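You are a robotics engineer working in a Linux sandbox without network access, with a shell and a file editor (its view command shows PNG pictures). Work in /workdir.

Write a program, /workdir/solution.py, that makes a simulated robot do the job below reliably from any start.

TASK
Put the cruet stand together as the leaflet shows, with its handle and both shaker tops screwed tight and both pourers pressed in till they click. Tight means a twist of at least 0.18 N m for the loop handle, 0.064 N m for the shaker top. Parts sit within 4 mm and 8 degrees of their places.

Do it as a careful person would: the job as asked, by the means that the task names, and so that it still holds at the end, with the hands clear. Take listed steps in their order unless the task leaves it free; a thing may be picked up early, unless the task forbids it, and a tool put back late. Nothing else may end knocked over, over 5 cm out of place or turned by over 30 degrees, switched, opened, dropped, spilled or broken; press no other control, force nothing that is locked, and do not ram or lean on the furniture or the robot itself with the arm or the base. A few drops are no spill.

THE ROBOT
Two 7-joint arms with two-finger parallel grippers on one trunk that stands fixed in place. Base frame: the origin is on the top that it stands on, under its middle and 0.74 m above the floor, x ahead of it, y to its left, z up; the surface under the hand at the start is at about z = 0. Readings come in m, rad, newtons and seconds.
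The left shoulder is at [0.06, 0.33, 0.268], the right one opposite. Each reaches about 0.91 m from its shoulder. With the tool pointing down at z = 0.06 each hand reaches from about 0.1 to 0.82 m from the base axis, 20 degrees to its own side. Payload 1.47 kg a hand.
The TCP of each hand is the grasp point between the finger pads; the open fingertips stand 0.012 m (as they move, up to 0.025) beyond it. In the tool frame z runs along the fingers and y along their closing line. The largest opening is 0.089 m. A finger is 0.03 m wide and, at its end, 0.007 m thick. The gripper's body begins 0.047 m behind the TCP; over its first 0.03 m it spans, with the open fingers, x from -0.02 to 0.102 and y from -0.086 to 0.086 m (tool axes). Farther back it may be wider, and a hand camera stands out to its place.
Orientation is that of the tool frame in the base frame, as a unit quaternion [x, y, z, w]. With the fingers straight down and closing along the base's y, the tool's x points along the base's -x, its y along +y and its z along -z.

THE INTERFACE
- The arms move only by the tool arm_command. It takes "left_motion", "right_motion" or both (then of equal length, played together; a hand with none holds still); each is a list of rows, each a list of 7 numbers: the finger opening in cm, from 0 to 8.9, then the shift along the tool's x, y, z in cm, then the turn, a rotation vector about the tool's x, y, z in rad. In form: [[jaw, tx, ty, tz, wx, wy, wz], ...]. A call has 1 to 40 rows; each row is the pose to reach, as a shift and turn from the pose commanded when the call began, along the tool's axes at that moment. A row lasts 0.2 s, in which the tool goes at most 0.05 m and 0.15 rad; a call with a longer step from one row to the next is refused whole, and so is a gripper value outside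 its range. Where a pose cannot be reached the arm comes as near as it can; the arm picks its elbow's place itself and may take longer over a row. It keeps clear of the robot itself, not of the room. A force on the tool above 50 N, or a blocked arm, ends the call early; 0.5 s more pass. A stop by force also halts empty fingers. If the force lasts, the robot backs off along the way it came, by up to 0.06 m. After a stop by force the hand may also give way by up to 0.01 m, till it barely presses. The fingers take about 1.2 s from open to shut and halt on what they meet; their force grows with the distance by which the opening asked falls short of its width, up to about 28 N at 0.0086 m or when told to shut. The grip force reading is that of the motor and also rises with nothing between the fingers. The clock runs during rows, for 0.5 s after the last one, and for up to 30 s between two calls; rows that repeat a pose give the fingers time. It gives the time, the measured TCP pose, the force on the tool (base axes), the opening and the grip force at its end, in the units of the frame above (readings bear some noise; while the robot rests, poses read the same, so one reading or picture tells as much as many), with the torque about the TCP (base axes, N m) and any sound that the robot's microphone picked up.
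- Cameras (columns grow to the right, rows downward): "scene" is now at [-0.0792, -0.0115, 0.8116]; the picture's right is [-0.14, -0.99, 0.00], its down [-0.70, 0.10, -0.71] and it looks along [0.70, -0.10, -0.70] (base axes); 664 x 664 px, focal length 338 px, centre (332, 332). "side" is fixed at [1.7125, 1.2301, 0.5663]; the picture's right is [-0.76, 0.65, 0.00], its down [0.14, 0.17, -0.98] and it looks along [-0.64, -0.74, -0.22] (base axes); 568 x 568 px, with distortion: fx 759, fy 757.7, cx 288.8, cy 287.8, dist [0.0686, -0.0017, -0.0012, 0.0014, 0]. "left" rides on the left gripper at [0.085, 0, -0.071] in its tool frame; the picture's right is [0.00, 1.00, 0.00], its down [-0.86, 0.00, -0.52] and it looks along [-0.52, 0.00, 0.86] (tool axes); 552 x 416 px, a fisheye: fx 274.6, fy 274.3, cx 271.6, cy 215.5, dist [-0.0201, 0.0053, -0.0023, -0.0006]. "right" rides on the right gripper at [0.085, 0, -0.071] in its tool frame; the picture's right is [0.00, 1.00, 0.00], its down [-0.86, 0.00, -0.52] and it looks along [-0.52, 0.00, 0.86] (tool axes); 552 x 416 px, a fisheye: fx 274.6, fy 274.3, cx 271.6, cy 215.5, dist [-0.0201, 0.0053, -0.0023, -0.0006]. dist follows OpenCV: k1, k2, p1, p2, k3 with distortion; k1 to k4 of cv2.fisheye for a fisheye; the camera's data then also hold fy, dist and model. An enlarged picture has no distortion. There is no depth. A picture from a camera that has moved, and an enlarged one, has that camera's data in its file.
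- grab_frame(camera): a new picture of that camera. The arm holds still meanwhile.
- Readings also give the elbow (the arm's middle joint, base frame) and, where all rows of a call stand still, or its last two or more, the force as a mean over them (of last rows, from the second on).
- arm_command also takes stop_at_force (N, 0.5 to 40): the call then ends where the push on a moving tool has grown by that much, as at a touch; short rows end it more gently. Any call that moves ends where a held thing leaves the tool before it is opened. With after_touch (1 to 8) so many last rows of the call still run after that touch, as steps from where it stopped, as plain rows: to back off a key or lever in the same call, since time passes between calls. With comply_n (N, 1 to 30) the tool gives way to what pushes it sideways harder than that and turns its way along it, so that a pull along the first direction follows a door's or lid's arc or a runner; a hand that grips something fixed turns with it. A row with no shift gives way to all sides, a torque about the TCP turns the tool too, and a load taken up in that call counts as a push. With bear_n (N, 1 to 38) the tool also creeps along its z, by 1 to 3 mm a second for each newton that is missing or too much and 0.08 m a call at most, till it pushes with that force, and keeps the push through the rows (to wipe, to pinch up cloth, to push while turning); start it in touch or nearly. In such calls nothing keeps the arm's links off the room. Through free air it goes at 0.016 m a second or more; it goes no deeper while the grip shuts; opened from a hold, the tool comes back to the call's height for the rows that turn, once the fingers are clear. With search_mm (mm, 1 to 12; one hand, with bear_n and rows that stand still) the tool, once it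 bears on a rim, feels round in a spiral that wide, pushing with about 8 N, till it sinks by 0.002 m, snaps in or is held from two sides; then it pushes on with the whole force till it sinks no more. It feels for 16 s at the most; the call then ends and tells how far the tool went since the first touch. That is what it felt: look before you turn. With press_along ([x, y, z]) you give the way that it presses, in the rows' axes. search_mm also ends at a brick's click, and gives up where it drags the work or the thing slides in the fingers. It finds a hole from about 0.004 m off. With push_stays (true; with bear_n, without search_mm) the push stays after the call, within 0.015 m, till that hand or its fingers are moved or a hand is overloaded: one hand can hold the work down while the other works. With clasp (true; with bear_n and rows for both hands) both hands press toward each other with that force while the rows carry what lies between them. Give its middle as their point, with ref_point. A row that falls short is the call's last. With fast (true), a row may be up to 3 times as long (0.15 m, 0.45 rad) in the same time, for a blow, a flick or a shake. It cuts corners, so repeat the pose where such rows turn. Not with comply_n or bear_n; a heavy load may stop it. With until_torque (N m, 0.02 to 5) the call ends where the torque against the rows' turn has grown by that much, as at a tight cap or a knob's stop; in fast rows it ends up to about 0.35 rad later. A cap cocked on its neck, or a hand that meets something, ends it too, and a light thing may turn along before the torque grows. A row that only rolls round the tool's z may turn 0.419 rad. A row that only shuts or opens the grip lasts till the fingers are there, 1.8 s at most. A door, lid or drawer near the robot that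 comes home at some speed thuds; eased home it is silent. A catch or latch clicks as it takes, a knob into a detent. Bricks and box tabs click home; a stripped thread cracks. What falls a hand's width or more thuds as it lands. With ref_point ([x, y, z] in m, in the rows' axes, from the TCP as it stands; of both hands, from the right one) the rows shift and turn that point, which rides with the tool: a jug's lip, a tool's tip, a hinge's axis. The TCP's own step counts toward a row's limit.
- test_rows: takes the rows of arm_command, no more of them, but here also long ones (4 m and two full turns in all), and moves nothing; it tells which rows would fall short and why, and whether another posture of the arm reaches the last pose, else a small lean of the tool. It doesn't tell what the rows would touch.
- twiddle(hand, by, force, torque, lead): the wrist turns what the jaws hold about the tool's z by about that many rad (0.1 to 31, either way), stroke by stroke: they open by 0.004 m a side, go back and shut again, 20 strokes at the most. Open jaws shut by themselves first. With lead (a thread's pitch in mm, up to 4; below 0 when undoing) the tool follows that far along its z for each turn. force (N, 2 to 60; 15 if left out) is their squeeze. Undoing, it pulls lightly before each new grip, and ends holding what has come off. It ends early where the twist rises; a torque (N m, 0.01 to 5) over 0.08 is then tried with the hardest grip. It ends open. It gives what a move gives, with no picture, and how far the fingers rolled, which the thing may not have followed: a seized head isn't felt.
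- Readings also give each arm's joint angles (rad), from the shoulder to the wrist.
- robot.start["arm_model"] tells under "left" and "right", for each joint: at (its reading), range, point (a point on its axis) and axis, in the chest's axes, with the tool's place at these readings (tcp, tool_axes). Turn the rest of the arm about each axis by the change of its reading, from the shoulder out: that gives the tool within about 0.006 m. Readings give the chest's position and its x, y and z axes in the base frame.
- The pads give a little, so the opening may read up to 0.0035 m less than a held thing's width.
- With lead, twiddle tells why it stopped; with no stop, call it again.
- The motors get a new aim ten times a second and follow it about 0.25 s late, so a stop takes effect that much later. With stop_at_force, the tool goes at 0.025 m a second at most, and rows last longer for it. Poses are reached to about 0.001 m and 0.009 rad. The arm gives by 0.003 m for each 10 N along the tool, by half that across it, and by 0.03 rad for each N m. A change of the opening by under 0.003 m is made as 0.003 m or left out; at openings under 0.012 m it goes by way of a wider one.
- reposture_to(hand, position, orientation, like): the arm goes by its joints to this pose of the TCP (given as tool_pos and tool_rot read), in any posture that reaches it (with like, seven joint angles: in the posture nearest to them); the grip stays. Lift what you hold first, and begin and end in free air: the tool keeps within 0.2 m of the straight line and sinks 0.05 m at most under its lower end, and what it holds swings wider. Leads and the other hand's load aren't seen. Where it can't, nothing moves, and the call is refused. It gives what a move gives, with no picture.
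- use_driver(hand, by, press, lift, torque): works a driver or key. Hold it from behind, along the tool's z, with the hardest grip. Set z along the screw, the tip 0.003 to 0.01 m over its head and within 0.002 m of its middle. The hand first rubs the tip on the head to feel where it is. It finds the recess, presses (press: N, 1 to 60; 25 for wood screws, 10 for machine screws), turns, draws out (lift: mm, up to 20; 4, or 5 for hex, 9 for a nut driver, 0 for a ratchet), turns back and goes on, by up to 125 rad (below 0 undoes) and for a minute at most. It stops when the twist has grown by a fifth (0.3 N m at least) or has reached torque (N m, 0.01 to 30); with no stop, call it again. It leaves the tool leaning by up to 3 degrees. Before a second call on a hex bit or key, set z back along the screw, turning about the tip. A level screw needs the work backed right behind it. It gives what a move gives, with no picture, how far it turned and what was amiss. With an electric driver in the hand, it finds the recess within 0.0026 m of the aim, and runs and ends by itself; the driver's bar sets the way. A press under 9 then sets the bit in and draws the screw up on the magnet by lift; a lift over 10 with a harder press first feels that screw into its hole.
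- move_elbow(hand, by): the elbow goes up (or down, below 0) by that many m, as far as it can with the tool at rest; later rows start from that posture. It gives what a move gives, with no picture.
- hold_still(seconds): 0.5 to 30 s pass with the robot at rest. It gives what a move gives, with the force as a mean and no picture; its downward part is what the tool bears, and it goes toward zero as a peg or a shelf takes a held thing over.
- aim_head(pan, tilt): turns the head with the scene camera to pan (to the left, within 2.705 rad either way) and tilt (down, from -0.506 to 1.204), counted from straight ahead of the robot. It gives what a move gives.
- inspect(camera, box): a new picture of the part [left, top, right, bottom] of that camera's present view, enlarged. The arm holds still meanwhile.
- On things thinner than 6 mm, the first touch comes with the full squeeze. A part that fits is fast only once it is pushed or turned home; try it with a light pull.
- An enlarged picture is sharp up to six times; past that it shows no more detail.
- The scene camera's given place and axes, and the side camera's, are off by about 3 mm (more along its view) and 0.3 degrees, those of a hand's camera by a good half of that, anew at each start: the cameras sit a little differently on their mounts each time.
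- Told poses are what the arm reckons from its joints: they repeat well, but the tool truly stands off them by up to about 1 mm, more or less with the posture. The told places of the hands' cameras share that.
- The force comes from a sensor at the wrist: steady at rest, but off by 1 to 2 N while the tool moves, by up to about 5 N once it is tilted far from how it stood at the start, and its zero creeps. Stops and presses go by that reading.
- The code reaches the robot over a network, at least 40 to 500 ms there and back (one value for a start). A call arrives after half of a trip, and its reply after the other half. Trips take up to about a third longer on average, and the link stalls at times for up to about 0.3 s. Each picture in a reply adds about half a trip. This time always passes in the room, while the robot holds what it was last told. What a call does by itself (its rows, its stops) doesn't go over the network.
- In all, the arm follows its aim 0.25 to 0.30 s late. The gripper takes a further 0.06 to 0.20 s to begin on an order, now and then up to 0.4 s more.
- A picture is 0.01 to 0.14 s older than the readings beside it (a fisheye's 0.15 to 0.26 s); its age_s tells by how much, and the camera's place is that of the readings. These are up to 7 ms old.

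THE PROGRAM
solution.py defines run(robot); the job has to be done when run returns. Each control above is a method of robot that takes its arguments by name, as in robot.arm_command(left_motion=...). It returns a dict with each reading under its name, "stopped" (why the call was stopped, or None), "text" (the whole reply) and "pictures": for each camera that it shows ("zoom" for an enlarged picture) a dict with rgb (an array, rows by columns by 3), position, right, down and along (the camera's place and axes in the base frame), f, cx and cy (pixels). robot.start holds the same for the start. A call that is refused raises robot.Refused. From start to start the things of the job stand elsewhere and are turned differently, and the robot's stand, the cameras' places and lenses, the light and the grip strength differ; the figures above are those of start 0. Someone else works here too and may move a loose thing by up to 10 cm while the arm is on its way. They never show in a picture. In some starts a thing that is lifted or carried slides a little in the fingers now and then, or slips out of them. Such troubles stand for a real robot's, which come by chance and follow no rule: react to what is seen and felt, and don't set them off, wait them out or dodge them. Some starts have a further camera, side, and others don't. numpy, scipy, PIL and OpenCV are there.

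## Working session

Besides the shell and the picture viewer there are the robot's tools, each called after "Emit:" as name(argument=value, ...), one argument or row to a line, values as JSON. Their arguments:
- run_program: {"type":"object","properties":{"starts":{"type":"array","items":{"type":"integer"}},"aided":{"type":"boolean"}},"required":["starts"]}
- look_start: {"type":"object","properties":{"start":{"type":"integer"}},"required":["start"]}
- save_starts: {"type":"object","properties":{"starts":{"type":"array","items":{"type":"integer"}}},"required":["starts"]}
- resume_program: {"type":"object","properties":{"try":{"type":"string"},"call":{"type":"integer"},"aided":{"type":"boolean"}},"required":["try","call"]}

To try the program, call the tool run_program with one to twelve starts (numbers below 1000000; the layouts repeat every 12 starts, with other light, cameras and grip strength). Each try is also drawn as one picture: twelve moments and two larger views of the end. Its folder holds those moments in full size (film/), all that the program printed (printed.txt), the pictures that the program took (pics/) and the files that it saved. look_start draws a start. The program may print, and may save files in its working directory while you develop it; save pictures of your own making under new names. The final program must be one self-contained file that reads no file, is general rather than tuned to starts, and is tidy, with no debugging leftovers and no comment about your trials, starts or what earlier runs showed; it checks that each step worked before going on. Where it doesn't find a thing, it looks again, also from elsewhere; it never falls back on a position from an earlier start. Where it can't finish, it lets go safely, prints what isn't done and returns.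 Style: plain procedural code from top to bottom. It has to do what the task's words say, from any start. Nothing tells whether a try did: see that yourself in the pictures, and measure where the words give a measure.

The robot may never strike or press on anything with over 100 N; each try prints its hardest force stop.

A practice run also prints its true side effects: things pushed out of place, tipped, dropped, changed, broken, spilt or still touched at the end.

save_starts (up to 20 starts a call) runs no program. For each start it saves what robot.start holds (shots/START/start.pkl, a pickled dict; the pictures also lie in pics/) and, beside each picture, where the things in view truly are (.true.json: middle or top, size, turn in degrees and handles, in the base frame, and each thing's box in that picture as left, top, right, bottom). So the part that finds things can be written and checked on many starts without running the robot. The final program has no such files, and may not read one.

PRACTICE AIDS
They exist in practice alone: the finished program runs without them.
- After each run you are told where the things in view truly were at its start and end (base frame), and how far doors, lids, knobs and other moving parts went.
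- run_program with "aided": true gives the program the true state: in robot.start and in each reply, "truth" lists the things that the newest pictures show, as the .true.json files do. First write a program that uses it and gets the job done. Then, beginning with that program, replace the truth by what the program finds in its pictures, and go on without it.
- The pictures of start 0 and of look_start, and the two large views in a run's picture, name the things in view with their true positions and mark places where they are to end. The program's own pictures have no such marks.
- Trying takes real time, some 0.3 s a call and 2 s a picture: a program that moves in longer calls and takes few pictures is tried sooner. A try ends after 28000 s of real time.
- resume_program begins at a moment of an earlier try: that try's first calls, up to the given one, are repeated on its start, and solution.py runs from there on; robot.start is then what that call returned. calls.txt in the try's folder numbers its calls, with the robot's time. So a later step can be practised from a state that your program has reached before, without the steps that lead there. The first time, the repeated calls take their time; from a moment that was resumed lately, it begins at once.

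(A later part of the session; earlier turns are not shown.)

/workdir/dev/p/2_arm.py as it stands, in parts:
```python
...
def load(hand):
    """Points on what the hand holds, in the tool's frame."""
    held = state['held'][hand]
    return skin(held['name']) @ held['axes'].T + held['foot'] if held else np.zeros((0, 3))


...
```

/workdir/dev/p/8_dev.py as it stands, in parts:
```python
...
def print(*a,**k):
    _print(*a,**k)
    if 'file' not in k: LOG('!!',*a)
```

```bash
cd /workdir; cat dev/p/7_run.py dev/p/3_move.py dev/p/2_arm.py
```

```text
STEPS = [
    ('setting out the dish', place_dish), *[('checking the cameras', calibrate, hand) for hand in HANDS],
    ('fitting the carrier', fit_carrier), ('screwing on the handle', fit_handle),
    *[(f'setting in the {name}', fill_ring, name) for name in ('holder', 'pepper', 'salt')],
    *[(f'screwing on {name}', fit_top, name) for name in ('top 1', 'top 2')],
    *[(f'setting in the {name}', fill_ring, name) for name in ('oil', 'vinegar')],
    *[(f'pressing in {name}', fit_pourer, name) for name in ('pourer 1', 'pourer 2')],
]


def attempt(step, *args):
    """Runs a step and tells whether it worked. After a mishap the hands let go, and everything is looked for afresh."""
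    state['failed'].clear()
    for mishaps in range(12):
        try:
            if mishaps or not things:
                for hand in HANDS:
                    let_go(hand)
                survey()
            step(*args)
            return True
        except (RuntimeError, state['robot'].Refused) as mishap:
            print(f'Mishap: {mishap}.')
    return False


def run(robot):
    begin(robot)
    left = list(STEPS)
    while left and attempt(*left[0][1:]):
        del left[0]
    for hand in HANDS * 2:
        try:
            let_go(hand)
            park(hand)
        except (RuntimeError, robot.Refused) as mishap:
            print(f'Mishap: {mishap}.')
    print(f'Not done: {"; ".join(step[0] for step in left)}.' if left else 'The cruet stand is together.')


# ---------------------------------------------------------------- moves

def send(hand, poses, **options):
    """Plays the poses as one call, and keeps track of the pose that the arm has been told."""
    poses = np.atleast_2d(poses)
    place, axes = state['aim'][hand]
    turns = Rotation.from_matrix(axes.T @ tool_axes(poses)).as_rotvec()
    rows = np.hstack([np.full((len(poses), 1), state['jaw'][hand] / 10), (poses[:, :3] - place) @ axes / 10, turns])
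    stopped = call('arm_command', **{f'{hand}_motion': rows.tolist()}, **options)['stopped']
    state['pose'][hand] = poses[-1]
    state['aim'][hand] = poses[-1, :3], tool_axes(poses[-1])
    if stopped:
        state['pose'][hand] = poses[len(poses) // 2]
        state['pose'][hand] = actual(hand)
        state['aim'][hand] = measured(hand)
    if state['held'][hand] and state['jaw'][hand] == 0 and width(hand) < 1:
        name = state['held'][hand]['name']
        state['fallen'] = {name: state['pose'][hand][:2]}
        raise RuntimeError(f'the {name} has slipped out of the fingers')
    return stopped


def move(hand, goal, step=35, swing=8, **options):
    """Goes to the goal, or along a list of them, by at most step mm and swing degrees a row.

    Returns why it stopped, if it did.
    """
    corners = np.vstack([state['pose'][hand], goal])
    spans = np.diff(corners, axis=0)
    rows = np.maximum(np.linalg.norm(spans[:, :3], axis=1) / step, np.linalg.norm(spans[:, 3:], axis=1) / swing)
    rows = np.cumsum(np.append(0, rows + 1e-9))
    ticks = np.linspace(0, rows[-1], int(np.ceil(rows[-1])) + 1)[1:]
    poses = np.column_stack([np.interp(ticks, rows, column) for column in corners.T])
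    while len(poses):
        count = min(39, 1 + np.argmax(np.append(np.abs(poses[1:, 3] - state['pose'][hand][3]) > 185, True)))
        stopped = send(hand, np.vstack([poses[:count], poses[count - 1]]), **options)
        if stopped:
            return stopped
        poses = poses[count:]
    return None


def glide(hand, goal, step=35, swing=8):
    """A move through free air. Where the hand ends tells how far off the told pose has crept."""
    stopped = move(hand, goal, step, swing)
    place, axes = measured(hand)
    aim_place, aim_axes = state['aim'][hand]
    off = np.linalg.norm(place - aim_place)
    share = 1 if off > 1.5 else 0.3
    twist = Rotation.from_matrix(axes @ aim_axes.T).as_rotvec()
    state['aim'][hand] = aim_place + share * (place - aim_place), Rotation.from_rotvec(share * twist).as_matrix() @ aim_axes
    if stopped or off > 25:
        state['pose'][hand] = actual(hand)
        raise RuntimeError(f'the {hand} hand did not get where it should: {stopped or "it fell short"}')
    if off > 1.5:
        move(hand, state['pose'][hand])


def set_jaws(hand, opening):
    """Opens or shuts the fingers; returns the opening that they reach."""
    state['jaw'][hand] = opening
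    call('arm_command', **{f'{hand}_motion': [[opening / 10, 0, 0, 0, 0, 0, 0]] * 2})
    return width(hand)


def push(hand, force, rest):
    """Presses till the force on the tool reads about that much more than at rest."""
    for _ in range(5):
        lack = force - (reading(hand, 'ft_force') - rest)
        if abs(lack[2]) < 1.2 and np.abs(lack[:2]).max() < 2:
            break
        move(hand, state['pose'][hand] - [*np.clip(lack * [0.25, 0.25, 0.65], -9, 9), 0, 0], step=4)


def routes(hand, start, goal):
    """Level ways from start to goal: straight or bent, with the hand turning early, late or all along."""
    t = np.linspace(0, 1, 48)[:, None]
    early, late = np.minimum(2 * t, 1), np.maximum(2 * t - 1, 0)
    across = np.cross([0, 0, 1], goal[:3] - start[:3])[:2] / max(np.linalg.norm(goal[:2] - start[:2]), 1)
    half = (start[:2] + goal[:2]) / 2
    hub = (shoulder(hand) - 480 * heading(middle_yaw(hand, half)))[:2]
    ways = []
    for bend in [half + side * across for side in (0, 50, -50, 110, -110)] + [hub]:
        for share in (t, early, late, np.clip(3 * t - 1, 0, 1)):
            way = start + share * (goal - start)
            way[:, :2] = start[:2] + early * (bend - start[:2]) + late * (goal[:2] - bend)
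            ways.append(way)
            if not state['held'][hand] or start[4] * goal[4] < -100:
                ways.append(np.hstack([way[:, :4], start[4] * np.maximum(1 - 3 * t, 0) + goal[4] * np.maximum(3 * t - 2, 0)]))
    return np.array(ways)


def clear_heights(hand, ways):
    """How high the hand has to be along each way, for itself and its load to pass over everything."""
    held = state['held'][hand]
    other = HANDS[hand == 'left']
    points = np.vstack([obstacles(held and held['name']), placed(circle(60, 500), [*state['pose'][other][:3], 0, 0])])
    corner, cell = np.array([-200, -1100]), 4
    heights = np.full((350, 550), DISH_FLOOR, np.float32)
    np.maximum.at(heights, tuple(((points[:, :2] - corner) // cell).astype(int).T), points[:, 2])
    heights = cv2.dilate(heights, cv2.getStructuringElement(cv2.MORPH_ELLIPSE, (7, 7)))
    body = np.vstack([hand_skin(hand_boxes(max(state['jaw'][hand], width(hand))), 20), load(hand)[::3]])
    margin = SLIDE[held['name']] + 3 if held else 18
    needs = []
    for way in ways:
        swept = body @ tool_axes(way).transpose(0, 2, 1)
        cells = np.clip((swept[..., :2] + way[:, None, :2] - corner) // cell, 0, np.array(heights.shape) - 1).astype(int)
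        needs.append((heights[cells[..., 0], cells[..., 1]] - swept[..., 2]).max(1) + margin)
    return np.array(needs)


def plan_way(hand, goal):
    """The lowest way to the goal that clears everything, and by how much the arm fails on it."""
    start = actual(hand)
    ways = routes(hand, start, goal)
    lengths = np.linalg.norm(np.diff(ways[..., :2], axis=1), axis=2).sum(1)
    # A load is carried low. Each way is also tried high up, where the wrist is bent more and does not flip.
    levels = np.append(np.minimum(0 if state['held'][hand] else 170, lengths), np.full(len(ways), 250))
    ways, needs, lengths = [np.concatenate([rows, rows]) for rows in (ways, clear_heights(hand, ways), lengths)]
    count = ways.shape[1]
    needs[:, count // 4:-count // 4] = np.maximum(needs[:, count // 4:-count // 4], levels[:, None])
    needs[:, 0], needs[:, -1] = np.maximum(needs[:, 0], start[2]), np.maximum(needs[:, -1], goal[2])
    ramps = np.maximum(np.abs(np.arange(count)[:, None] - np.arange(count)) - 1, 0) * 12
    needs = (needs[:, None] - ramps).max(2)
    ways[..., 2] = np.minimum(np.maximum.accumulate(needs, 1), np.maximum.accumulate(needs[:, ::-1], 1)[:, ::-1])
    ways = np.concatenate([np.linspace(start, ways[:, 0], 4, axis=1), ways, np.linspace(ways[:, -1], goal, 4, axis=1)], 1)
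    joints = [np.tile(reading(hand, 'joint angles'), (len(ways), 1))]
    faults = np.zeros(len(ways))
    for poses in ways.transpose(1, 0, 2):
        angles, short = follow(hand, joints[-1], poses, 2)
        faults = np.max([faults, short - 2, 50 * (np.abs(angles - joints[-1]).max(1) - 0.6)], 0)
        joints.append(angles)
    joints = np.array(joints)
    gaps = arm_room(hand, joints.reshape(-1, 7)).reshape(joints.shape[:2])
    faults = np.maximum(faults, np.minimum(gaps[0], 0) - gaps.min(0))
    strain = 60 * np.maximum(0.9 - joints[..., 3].min(0), 0) + 3 * np.maximum(12 - gaps.min(0), 0)
    strain += 60 * np.maximum(np.abs(joints[-1, :, 2]) - 0.4, 0) + 800 * np.maximum(0.3 - joints[..., 5].min(0), 0)
    best = np.argmin(ways[..., 2].mean(1) + lengths / 10 + strain + 50 * faults)
    return ways[best], faults[best]


def set_elbow(hand, goal):
    """Lifts the hand and sets the arm's posture anew, if that has wandered or would do badly on the way to the goal."""
    pose = raised(state['pose'][hand], max(0, 260 - state['pose'][hand][2]))
    swivels = np.arange(0, 1.3, 0.3)
    starts, good = postures(hand, np.tile(pose, (len(swivels), 1)), swivels)
    joints = np.vstack([reading(hand, 'joint angles'), starts])
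    wandered, flipped = np.abs(joints[0] - joints[1])[[2, 4]] > [0.3, 1.5]
    gaps = 12
    for passed in line(pose, goal, 15):
        joints, short = follow(hand, joints, np.tile(passed, (len(joints), 1)), 3)
        gaps = np.minimum(gaps, np.minimum(arm_room(hand, joints), 12) - np.minimum(short, 30))
    keep = 8 if state['held'][hand] else 2 - 5 * wandered - 50 * flipped
    choice = np.argmax(gaps + [keep, *np.where(good, -swivels, -np.inf)])
    if choice:
        glide(hand, pose)
        reply = call('reposture_to', hand=hand, position=(pose[:3] / 1000).tolist(), like=starts[choice - 1].tolist(),
                     orientation=Rotation.from_matrix(tool_axes(pose)).as_quat().tolist())
        state['aim'][hand] = measured(hand) if reply['stopped'] else (pose[:3], tool_axes(pose))


def travel(hand, goal):
    """Takes the hand over everything to the goal."""
    goal = np.asarray(goal, float)
    if np.abs(goal - state['pose'][hand]).max() < 12:
        return glide(hand, goal)
    set_elbow(hand, goal)
    way, fault = plan_way(hand, goal)
    if fault > 6:
        state['failed'].append(goal)
        raise RuntimeError(f'the {hand} hand has no way to where it should go')
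    if not state['held'][hand]:
        return glide(hand, way, 45)
    before = width(hand)
    glide(hand, way[3], 10)  # the arm cuts corners, and a load has to be up before it goes sideways
    if width(hand) < before - 2:
        raise RuntimeError(f'the {state["held"][hand]["name"]} has slipped down in the fingers')
    glide(hand, way[3:], 25)


def station(hand, y):
    """A pose high over the table, from which the hand's camera looks down on it."""
    side = 1 if hand == 'left' else -1
    return np.array([470, y * side, 340, 180 * side, 15.0])


def park(hand):
    if np.abs(state['pose'][hand] - station(hand, 480)).max() > 5:
        travel(hand, station(hand, 480))


def use(hand):
    """Gets the other hand out of the way."""
    park(HANDS[hand == 'left'])


# ---------------------------------------------------------------- arms

def call(control, **args):
    reply = getattr(state['robot'], control)(**args)
    if 'left_tool_pos' in reply:
        state['reply'] = reply
    state['snapped'] |= 'heard: snap' in reply['text']
    return reply


def reading(hand, what):
    return np.array(state['reply'][f'{hand}_{what}'], float)


def measured(hand):
    """The TCP's place and the tool's axes as they read now."""
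    return reading(hand, 'tool_pos') * 1000, Rotation.from_quat(reading(hand, 'tool_rot')).as_matrix()


def width(hand):
    return reading(hand, 'gripper_width') * 1000


def camera_axes(picture):
    return np.array([picture[axis] for axis in ('right', 'down', 'along')]).T


def white_balance(rgb):
    """The gains that make the gripper's body, which shows at the foot of a hand camera's picture, grey."""
    rows, columns = rgb.shape[:2]
    body = np.median(rgb[-rows // 12:, columns // 3:-columns // 3], axis=(0, 1)) + BLACK
    return (body.prod() ** (1 / 3) / body).astype(np.float32)


def shoulder(hand):
    return state['model'][hand]['points'][0]


def middle_yaw(hand, place):
    """The yaw at which the last joint is in the middle of its range."""
    d = np.asarray(place, float)[..., :2] - shoulder(hand)[:2]
    return np.degrees(np.arctan2(d[..., 1], d[..., 0])) + (180 if hand == 'left' else -180)


def within_wrist(hand, poses):
    """The same poses, with their yaw counted as the wrist can take it."""
    poses = np.array(poses, float)
    middle = middle_yaw(hand, poses)
    poses[..., 3] = middle + wrap(poses[..., 3] - middle)
    return poses


def actual(hand):
    """The hand's pose as it reads now."""
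    place, axes = measured(hand)
    yaw = np.degrees(np.arctan2(-axes[0, 1], axes[1, 1]))
    near = state['pose'][hand][3]
    pitch = np.degrees(np.arctan2(axes[2, 0], -axes[2, 2]))
    return np.array([*place, near + wrap(yaw - near), pitch])


def begin(robot):
    things.clear()
    fitted.clear()
    state.update(robot=robot, reply=robot.start, model={}, lens={}, pose={}, aim={}, jaw={}, held={},
                 failed=[], doubts=[], loose=None, fallen={}, turned=0.0, sunk=0.0, cloth=np.zeros((0, 3)), snapped=False)
    chest = np.array(robot.start['chest position']) * 1000
    chest_axes = np.array(robot.start['chest axes']).T
    for hand in HANDS:
        arm = robot.start['arm_model'][hand]
        axes = np.array(arm['axis']) @ chest_axes.T
        state['model'][hand] = dict(
            at=np.array(arm['at']), limits=np.array(arm['range']).T,
            points=np.array(arm['point']) * 1000 @ chest_axes.T + chest,
            axes=axes / np.linalg.norm(axes, axis=1, keepdims=True),
            tcp=chest_axes @ arm['tcp'] * 1000 + chest,
            tool=Rotation.from_matrix(chest_axes @ np.array(arm['tool_axes']).T).as_matrix())
        roll = np.degrees(reading(hand, 'joint angles')[6]) * (1 if hand == 'left' else -1)
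        state['pose'][hand] = np.array([0, 0, 0, middle_yaw(hand, measured(hand)[0]) + roll, 0])
        state['pose'][hand] = actual(hand)
        state['aim'][hand] = tcp, tool = measured(hand)
        state['jaw'][hand] = min(89.0, width(hand))
        state['held'][hand] = None
        picture = robot.start['pictures'][hand]
        state['lens'][hand] = dict(
            eye=(1000 * np.array(picture['position']) - tcp) @ tool, axes=tool.T @ camera_axes(picture), f=picture['f'],
            centre=np.array([picture['cx'], picture['cy']]), size=np.array(picture['rgb'].shape[1::-1]),
            gains=white_balance(picture['rgb']))


def forward(hand, joints):
    """For rows of joint angles: the TCP, the tool's axes, and each joint's point and axis."""
    arm = state['model'][hand]
    spin, shift = np.tile(np.eye(3), (len(joints), 1, 1)), np.zeros((len(joints), 3))
    points, axes = [], []
    for j, angle in enumerate((joints - arm['at']).T[..., None, None]):
        points.append(spin @ arm['points'][j] + shift)
        axes.append(spin @ arm['axes'][j])
        skew = np.cross(np.eye(3), arm['axes'][j])
        spin = spin @ (np.eye(3) + np.sin(angle) * skew + (1 - np.cos(angle)) * skew @ skew)
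        shift = points[j] - spin @ arm['points'][j]
    return spin @ arm['tcp'] + shift, spin @ arm['tool'], np.stack(points, 1), np.stack(axes, 1)


def follow(hand, joints, poses, rounds):
    """The joint angles that take the arm on to these poses by the least motion, and how far it falls short."""
    low, high = state['model'][hand]['limits']
    wanted = tool_axes(poses)
    for left in range(rounds, -1, -1):
        tcp, tool, points, axes = forward(hand, joints)
        miss = np.hstack([poses[:, :3] - tcp, 300 * Rotation.from_matrix(wanted @ tool.transpose(0, 2, 1)).as_rotvec()])
        if left:
            gain = np.concatenate([np.cross(axes, tcp[:, None] - points), 300 * axes], 2)
            step = (gain @ np.linalg.solve(gain.transpose(0, 2, 1) @ gain + 100 * np.eye(6), miss[..., None]))[..., 0]
            step /= np.maximum(1, np.abs(step).max(1, keepdims=True) / 0.4)
            joints = np.clip(joints + step, low + 0.1, high - 0.1)
    return joints, np.linalg.norm(miss, axis=1)


def postures(hand, poses, swivel=0):
    """Elbow-up joint angles for these poses, and whether each pose is reached with room to spare.

    With a swivel, in rad, the shoulder faces farther inward and the upper arm rolls outward.
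    """
    poses = np.atleast_2d(poses)
    side = 1 if hand == 'left' else -1
    middle = middle_yaw(hand, poses)
    joints = np.tile([0, 0.1, 0, 1.8, 0, 1.2, 0], (len(poses), 1))
    joints[:, 0] = swivel - side * np.radians(wrap(middle - 180))
    joints[:, 2] = -swivel
    joints[:, 6] = side * np.radians(np.clip(poses[:, 3] - middle, -150, 150))
    for share in (0, 0.35, 0.7):
        joints, _ = follow(hand, joints, poses * [1, 1, 1, 1, share], 3)
    joints, short = follow(hand, joints, poses, 6)
    return joints, (short < 0.5) & (np.abs(joints[:, 3] - 1.85) < 1) & (joints[:, 5] > 0.25) & (np.abs(joints[:, 6]) < 2.7)


def arm_room(hand, joints):
    """The gap between the arm and the leaflet. The upper arm bulges to the inner side, next to the shoulder."""
    if 'leaflet' not in things:
        return np.full(len(joints), 100.0)
    _, _, points, axes = forward(hand, joints)
    upper = axes[:, 2] * np.sign(((points[:, 3] - points[:, 1]) * axes[:, 2]).sum(1, keepdims=True))
    facing = heading(np.degrees(joints[:, 0]) * (-1 if hand == 'left' else 1))
    inward = np.cross(facing, [0, 0, 1 if hand == 'left' else -1])
    balls = [points[:, 1] + a * upper + max(0, 69 - 0.38 * a) * inward for a in range(5, 240, 26)]
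    balls += list(np.linspace(points[:, 3], points[:, 5], 8))
    return cKDTree(placed(skin('leaflet'), things['leaflet'])).query(np.array(balls))[0].min(0) - 70


def hand_boxes(opening):
    """Boxes round the gripper, as rows of x, |y| and height over the TCP, each from and to."""
    o = opening / 2
    t = 55 - np.sqrt(55 ** 2 - (o - 8.5) ** 2)
    return np.array([
        (-15, 15, o, o + 8, t - 24.5, t - 16), (-16, 16, o, o + 15, t - 16, t + 14),
        (-13, 13, 0, o + 27, t + 14, t + 25), (-13, 13, 0, 0.8 * o + 43, t + 25, 40),
        (-13, 13, 0, 0.67 * o + 57, 40, 78), (-28, 30, 0, 52, 47, 80), (-38, 38, 0, 52, 80, 150),
        (-56, -33, 0, 17, 81, 118), (72, 107, 0, 25, 64, 100), (37, 92, 0, 20, 88, 130),
        (-45, 45, 0, 45, 150, 290)])


def hand_skin(boxes, step):
    """Points in and on these boxes of the gripper, in the tool's frame."""
    half = np.vstack([grid(*[line([a], [b], step)[:, 0] for a, b in box.reshape(3, 2)]) for box in boxes])
    return np.vstack([half * [1, 1, -1], half * [1, -1, -1]])


def load(hand):
    """Points on what the hand holds, in the tool's frame."""
    held = state['held'][hand]
    return skin(held['name']) @ held['axes'].T + held['foot'] if held else np.zeros((0, 3))


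def room(poses, opening, points):
    """The gap between the gripper at each pose and the nearest of the points, or the floor under its body."""
    poses = np.atleast_2d(poses)
    boxes = hand_boxes(opening)
    gaps = []
    for pose in poses:
        axes = tool_axes(pose)
        local = (points - pose[:3]) @ axes * [1, 1, -1]
        local[:, 1] = np.abs(local[:, 1])
        local = local[(np.abs(local - [25, 0, 130]) < [125, 130, 200]).all(1)][:, None]
        outside = np.maximum(np.maximum(boxes[:, 0::2] - local, local - boxes[:, 1::2]), 0)
        low = pose[2] + np.minimum(boxes[5:, 0] * axes[2, 0], boxes[5:, 1] * axes[2, 0]) - boxes[5:, 4] * axes[2, 2]
        gaps.append(min(np.sqrt((outside ** 2).sum(-1).min(initial=40 ** 2)), low.min() - TRAY_FLOOR))
    return np.array(gaps)


def merit(hand, poses, opening, points, lift=112):
    """The least gap on the way straight down to each pose; -100 out of reach, and next to none where it has failed."""
    poses = np.atleast_2d(poses)
    gaps = np.full(len(poses), 40.0)
    swivels = np.clip(np.abs(poses[:, 1]) / 400 - 0.2, 0, 0.9)  # out at its side, the arm can turn away from the leaflet
    for height in (0, max(lift - 14, 30)):
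        good = postures(hand, raised(poses, height))[1]
        gaps = np.minimum(gaps, np.where(good, arm_room(hand, postures(hand, raised(poses, height), swivels)[0]), -100))
    for failed in state['failed']:
        gaps = np.where((np.abs(poses - failed)[:, [0, 1, 3, 4]] < [12, 12, 25, 25]).all(1), np.minimum(gaps, 0.6), gaps)
    for height in np.arange(0, lift + 1, 14):
        good = gaps > 0
        gaps[good] = np.minimum(gaps[good], room(raised(poses[good], height), opening, points))
    return gaps
```

```bash
cd /workdir; cat runs/069_start149/printed.txt; cat dev/mis.sh; grep -c . runs/070_start149/log.txt; grep -n -i mishap runs/070_start149/log.txt runs/070_start149/printed.txt | head; ls runs/069_start149 | head -20; grep -n -E 'reposture|aim_head' runs/069_start149/calls.txt | cut -c1-200 | head -40
```

```text
Mishap: the left hand has no way to where it should go.
Mishap: the left hand has no way to where it should go.
Mishap: the left hand has no way to where it should go.
The cruet stand is together.
#!/bin/bash
# usage: mis.sh RUN [before] [after]
grep -B${2:-5} -A${3:-0} '^!! Mishap' /workdir/runs/$1/log.txt | sed -e 's/ \[[-0-9.]*, [-0-9.]*, [-0-9.]*, [-0-9.]*, [-0-9.]*, [-0-9.]*, [-0-9.]*\]//' -e 's/, /,/g' -e 's/\.0\b//g' -e 's/^ *//' | cut -c1-190
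750
calls.txt
film
film.png
pics
printed.txt
solution.py
1:1 1.4 s aim_head
4:4 4.5 s reposture_to
7:7 12.8 s reposture_to
29:29 34.2 s reposture_to
41:41 74.1 s reposture_to
61:61 106.2 s reposture_to
69:69 125.1 s reposture_to
76:76 141.4 s reposture_to
188:188 366.9 s reposture_to
207:207 408.3 s reposture_to
227:227 457.3 s reposture_to
246:246 487.2 s reposture_to
382:382 719.1 s reposture_to
483:483 894.8 s reposture_to
503:503 936.2 s reposture_to
517:517 960.5 s reposture_to
524:524 966.5 s reposture_to
541:541 980.2 s reposture_to
553:553 992.6 s reposture_to
567:567 1018.2 s reposture_to
574:574 1024.3 s reposture_to
586:586 1033.9 s reposture_to
593:593 1040.6 s reposture_to
605:605 1053.0 s reposture_to
619:619 1077.3 s reposture_to
626:626 1083.2 s reposture_to
638:638 1092.5 s reposture_to
645:645 1099.1 s reposture_to
657:657 1112.2 s reposture_to
673:673 1138.7 s reposture_to
722:722 1231.5 s reposture_to
756:756 1285.5 s reposture_to
788:788 1340.2 s reposture_to
804:804 1368.3 s reposture_to
```

```bash
cd /workdir; python3 - <<'E'
import json,glob,numpy as np
rows=[]
for d in sorted(glob.glob('shots/*/')):
    T={}
    for f in glob.glob(d+'pics/*.true.json'):
        j=json.load(open(f))
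        L=j if isinstance(j,list) else j.get('things',j)
        for t in L:
            T[t['name']]=t
    if not rows: print(list(T.values())[0]); print(list(T))
    rows.append((d,T))
print(len(rows))
E
```

```text
{'name': 'cruet stand dish', 'centre': [0.567, -0.191, 0.044], 'size': [0.163, 0.163, 0.088], 'yaw': -154.0, 'tilt': 0, 'foot_top_z': [0.0, 0.088], 'box': [41, 183, 110, 266]}
['cruet stand dish', 'ring carrier', 'oil cruet', 'vinegar cruet', 'salt shaker', 'pepper shaker', 'toothpick holder', 'loop handle', 'pourer', 'shaker top', 'right cruet tray', 'cruet leaflet', 'red staff t-shirt']
72
```

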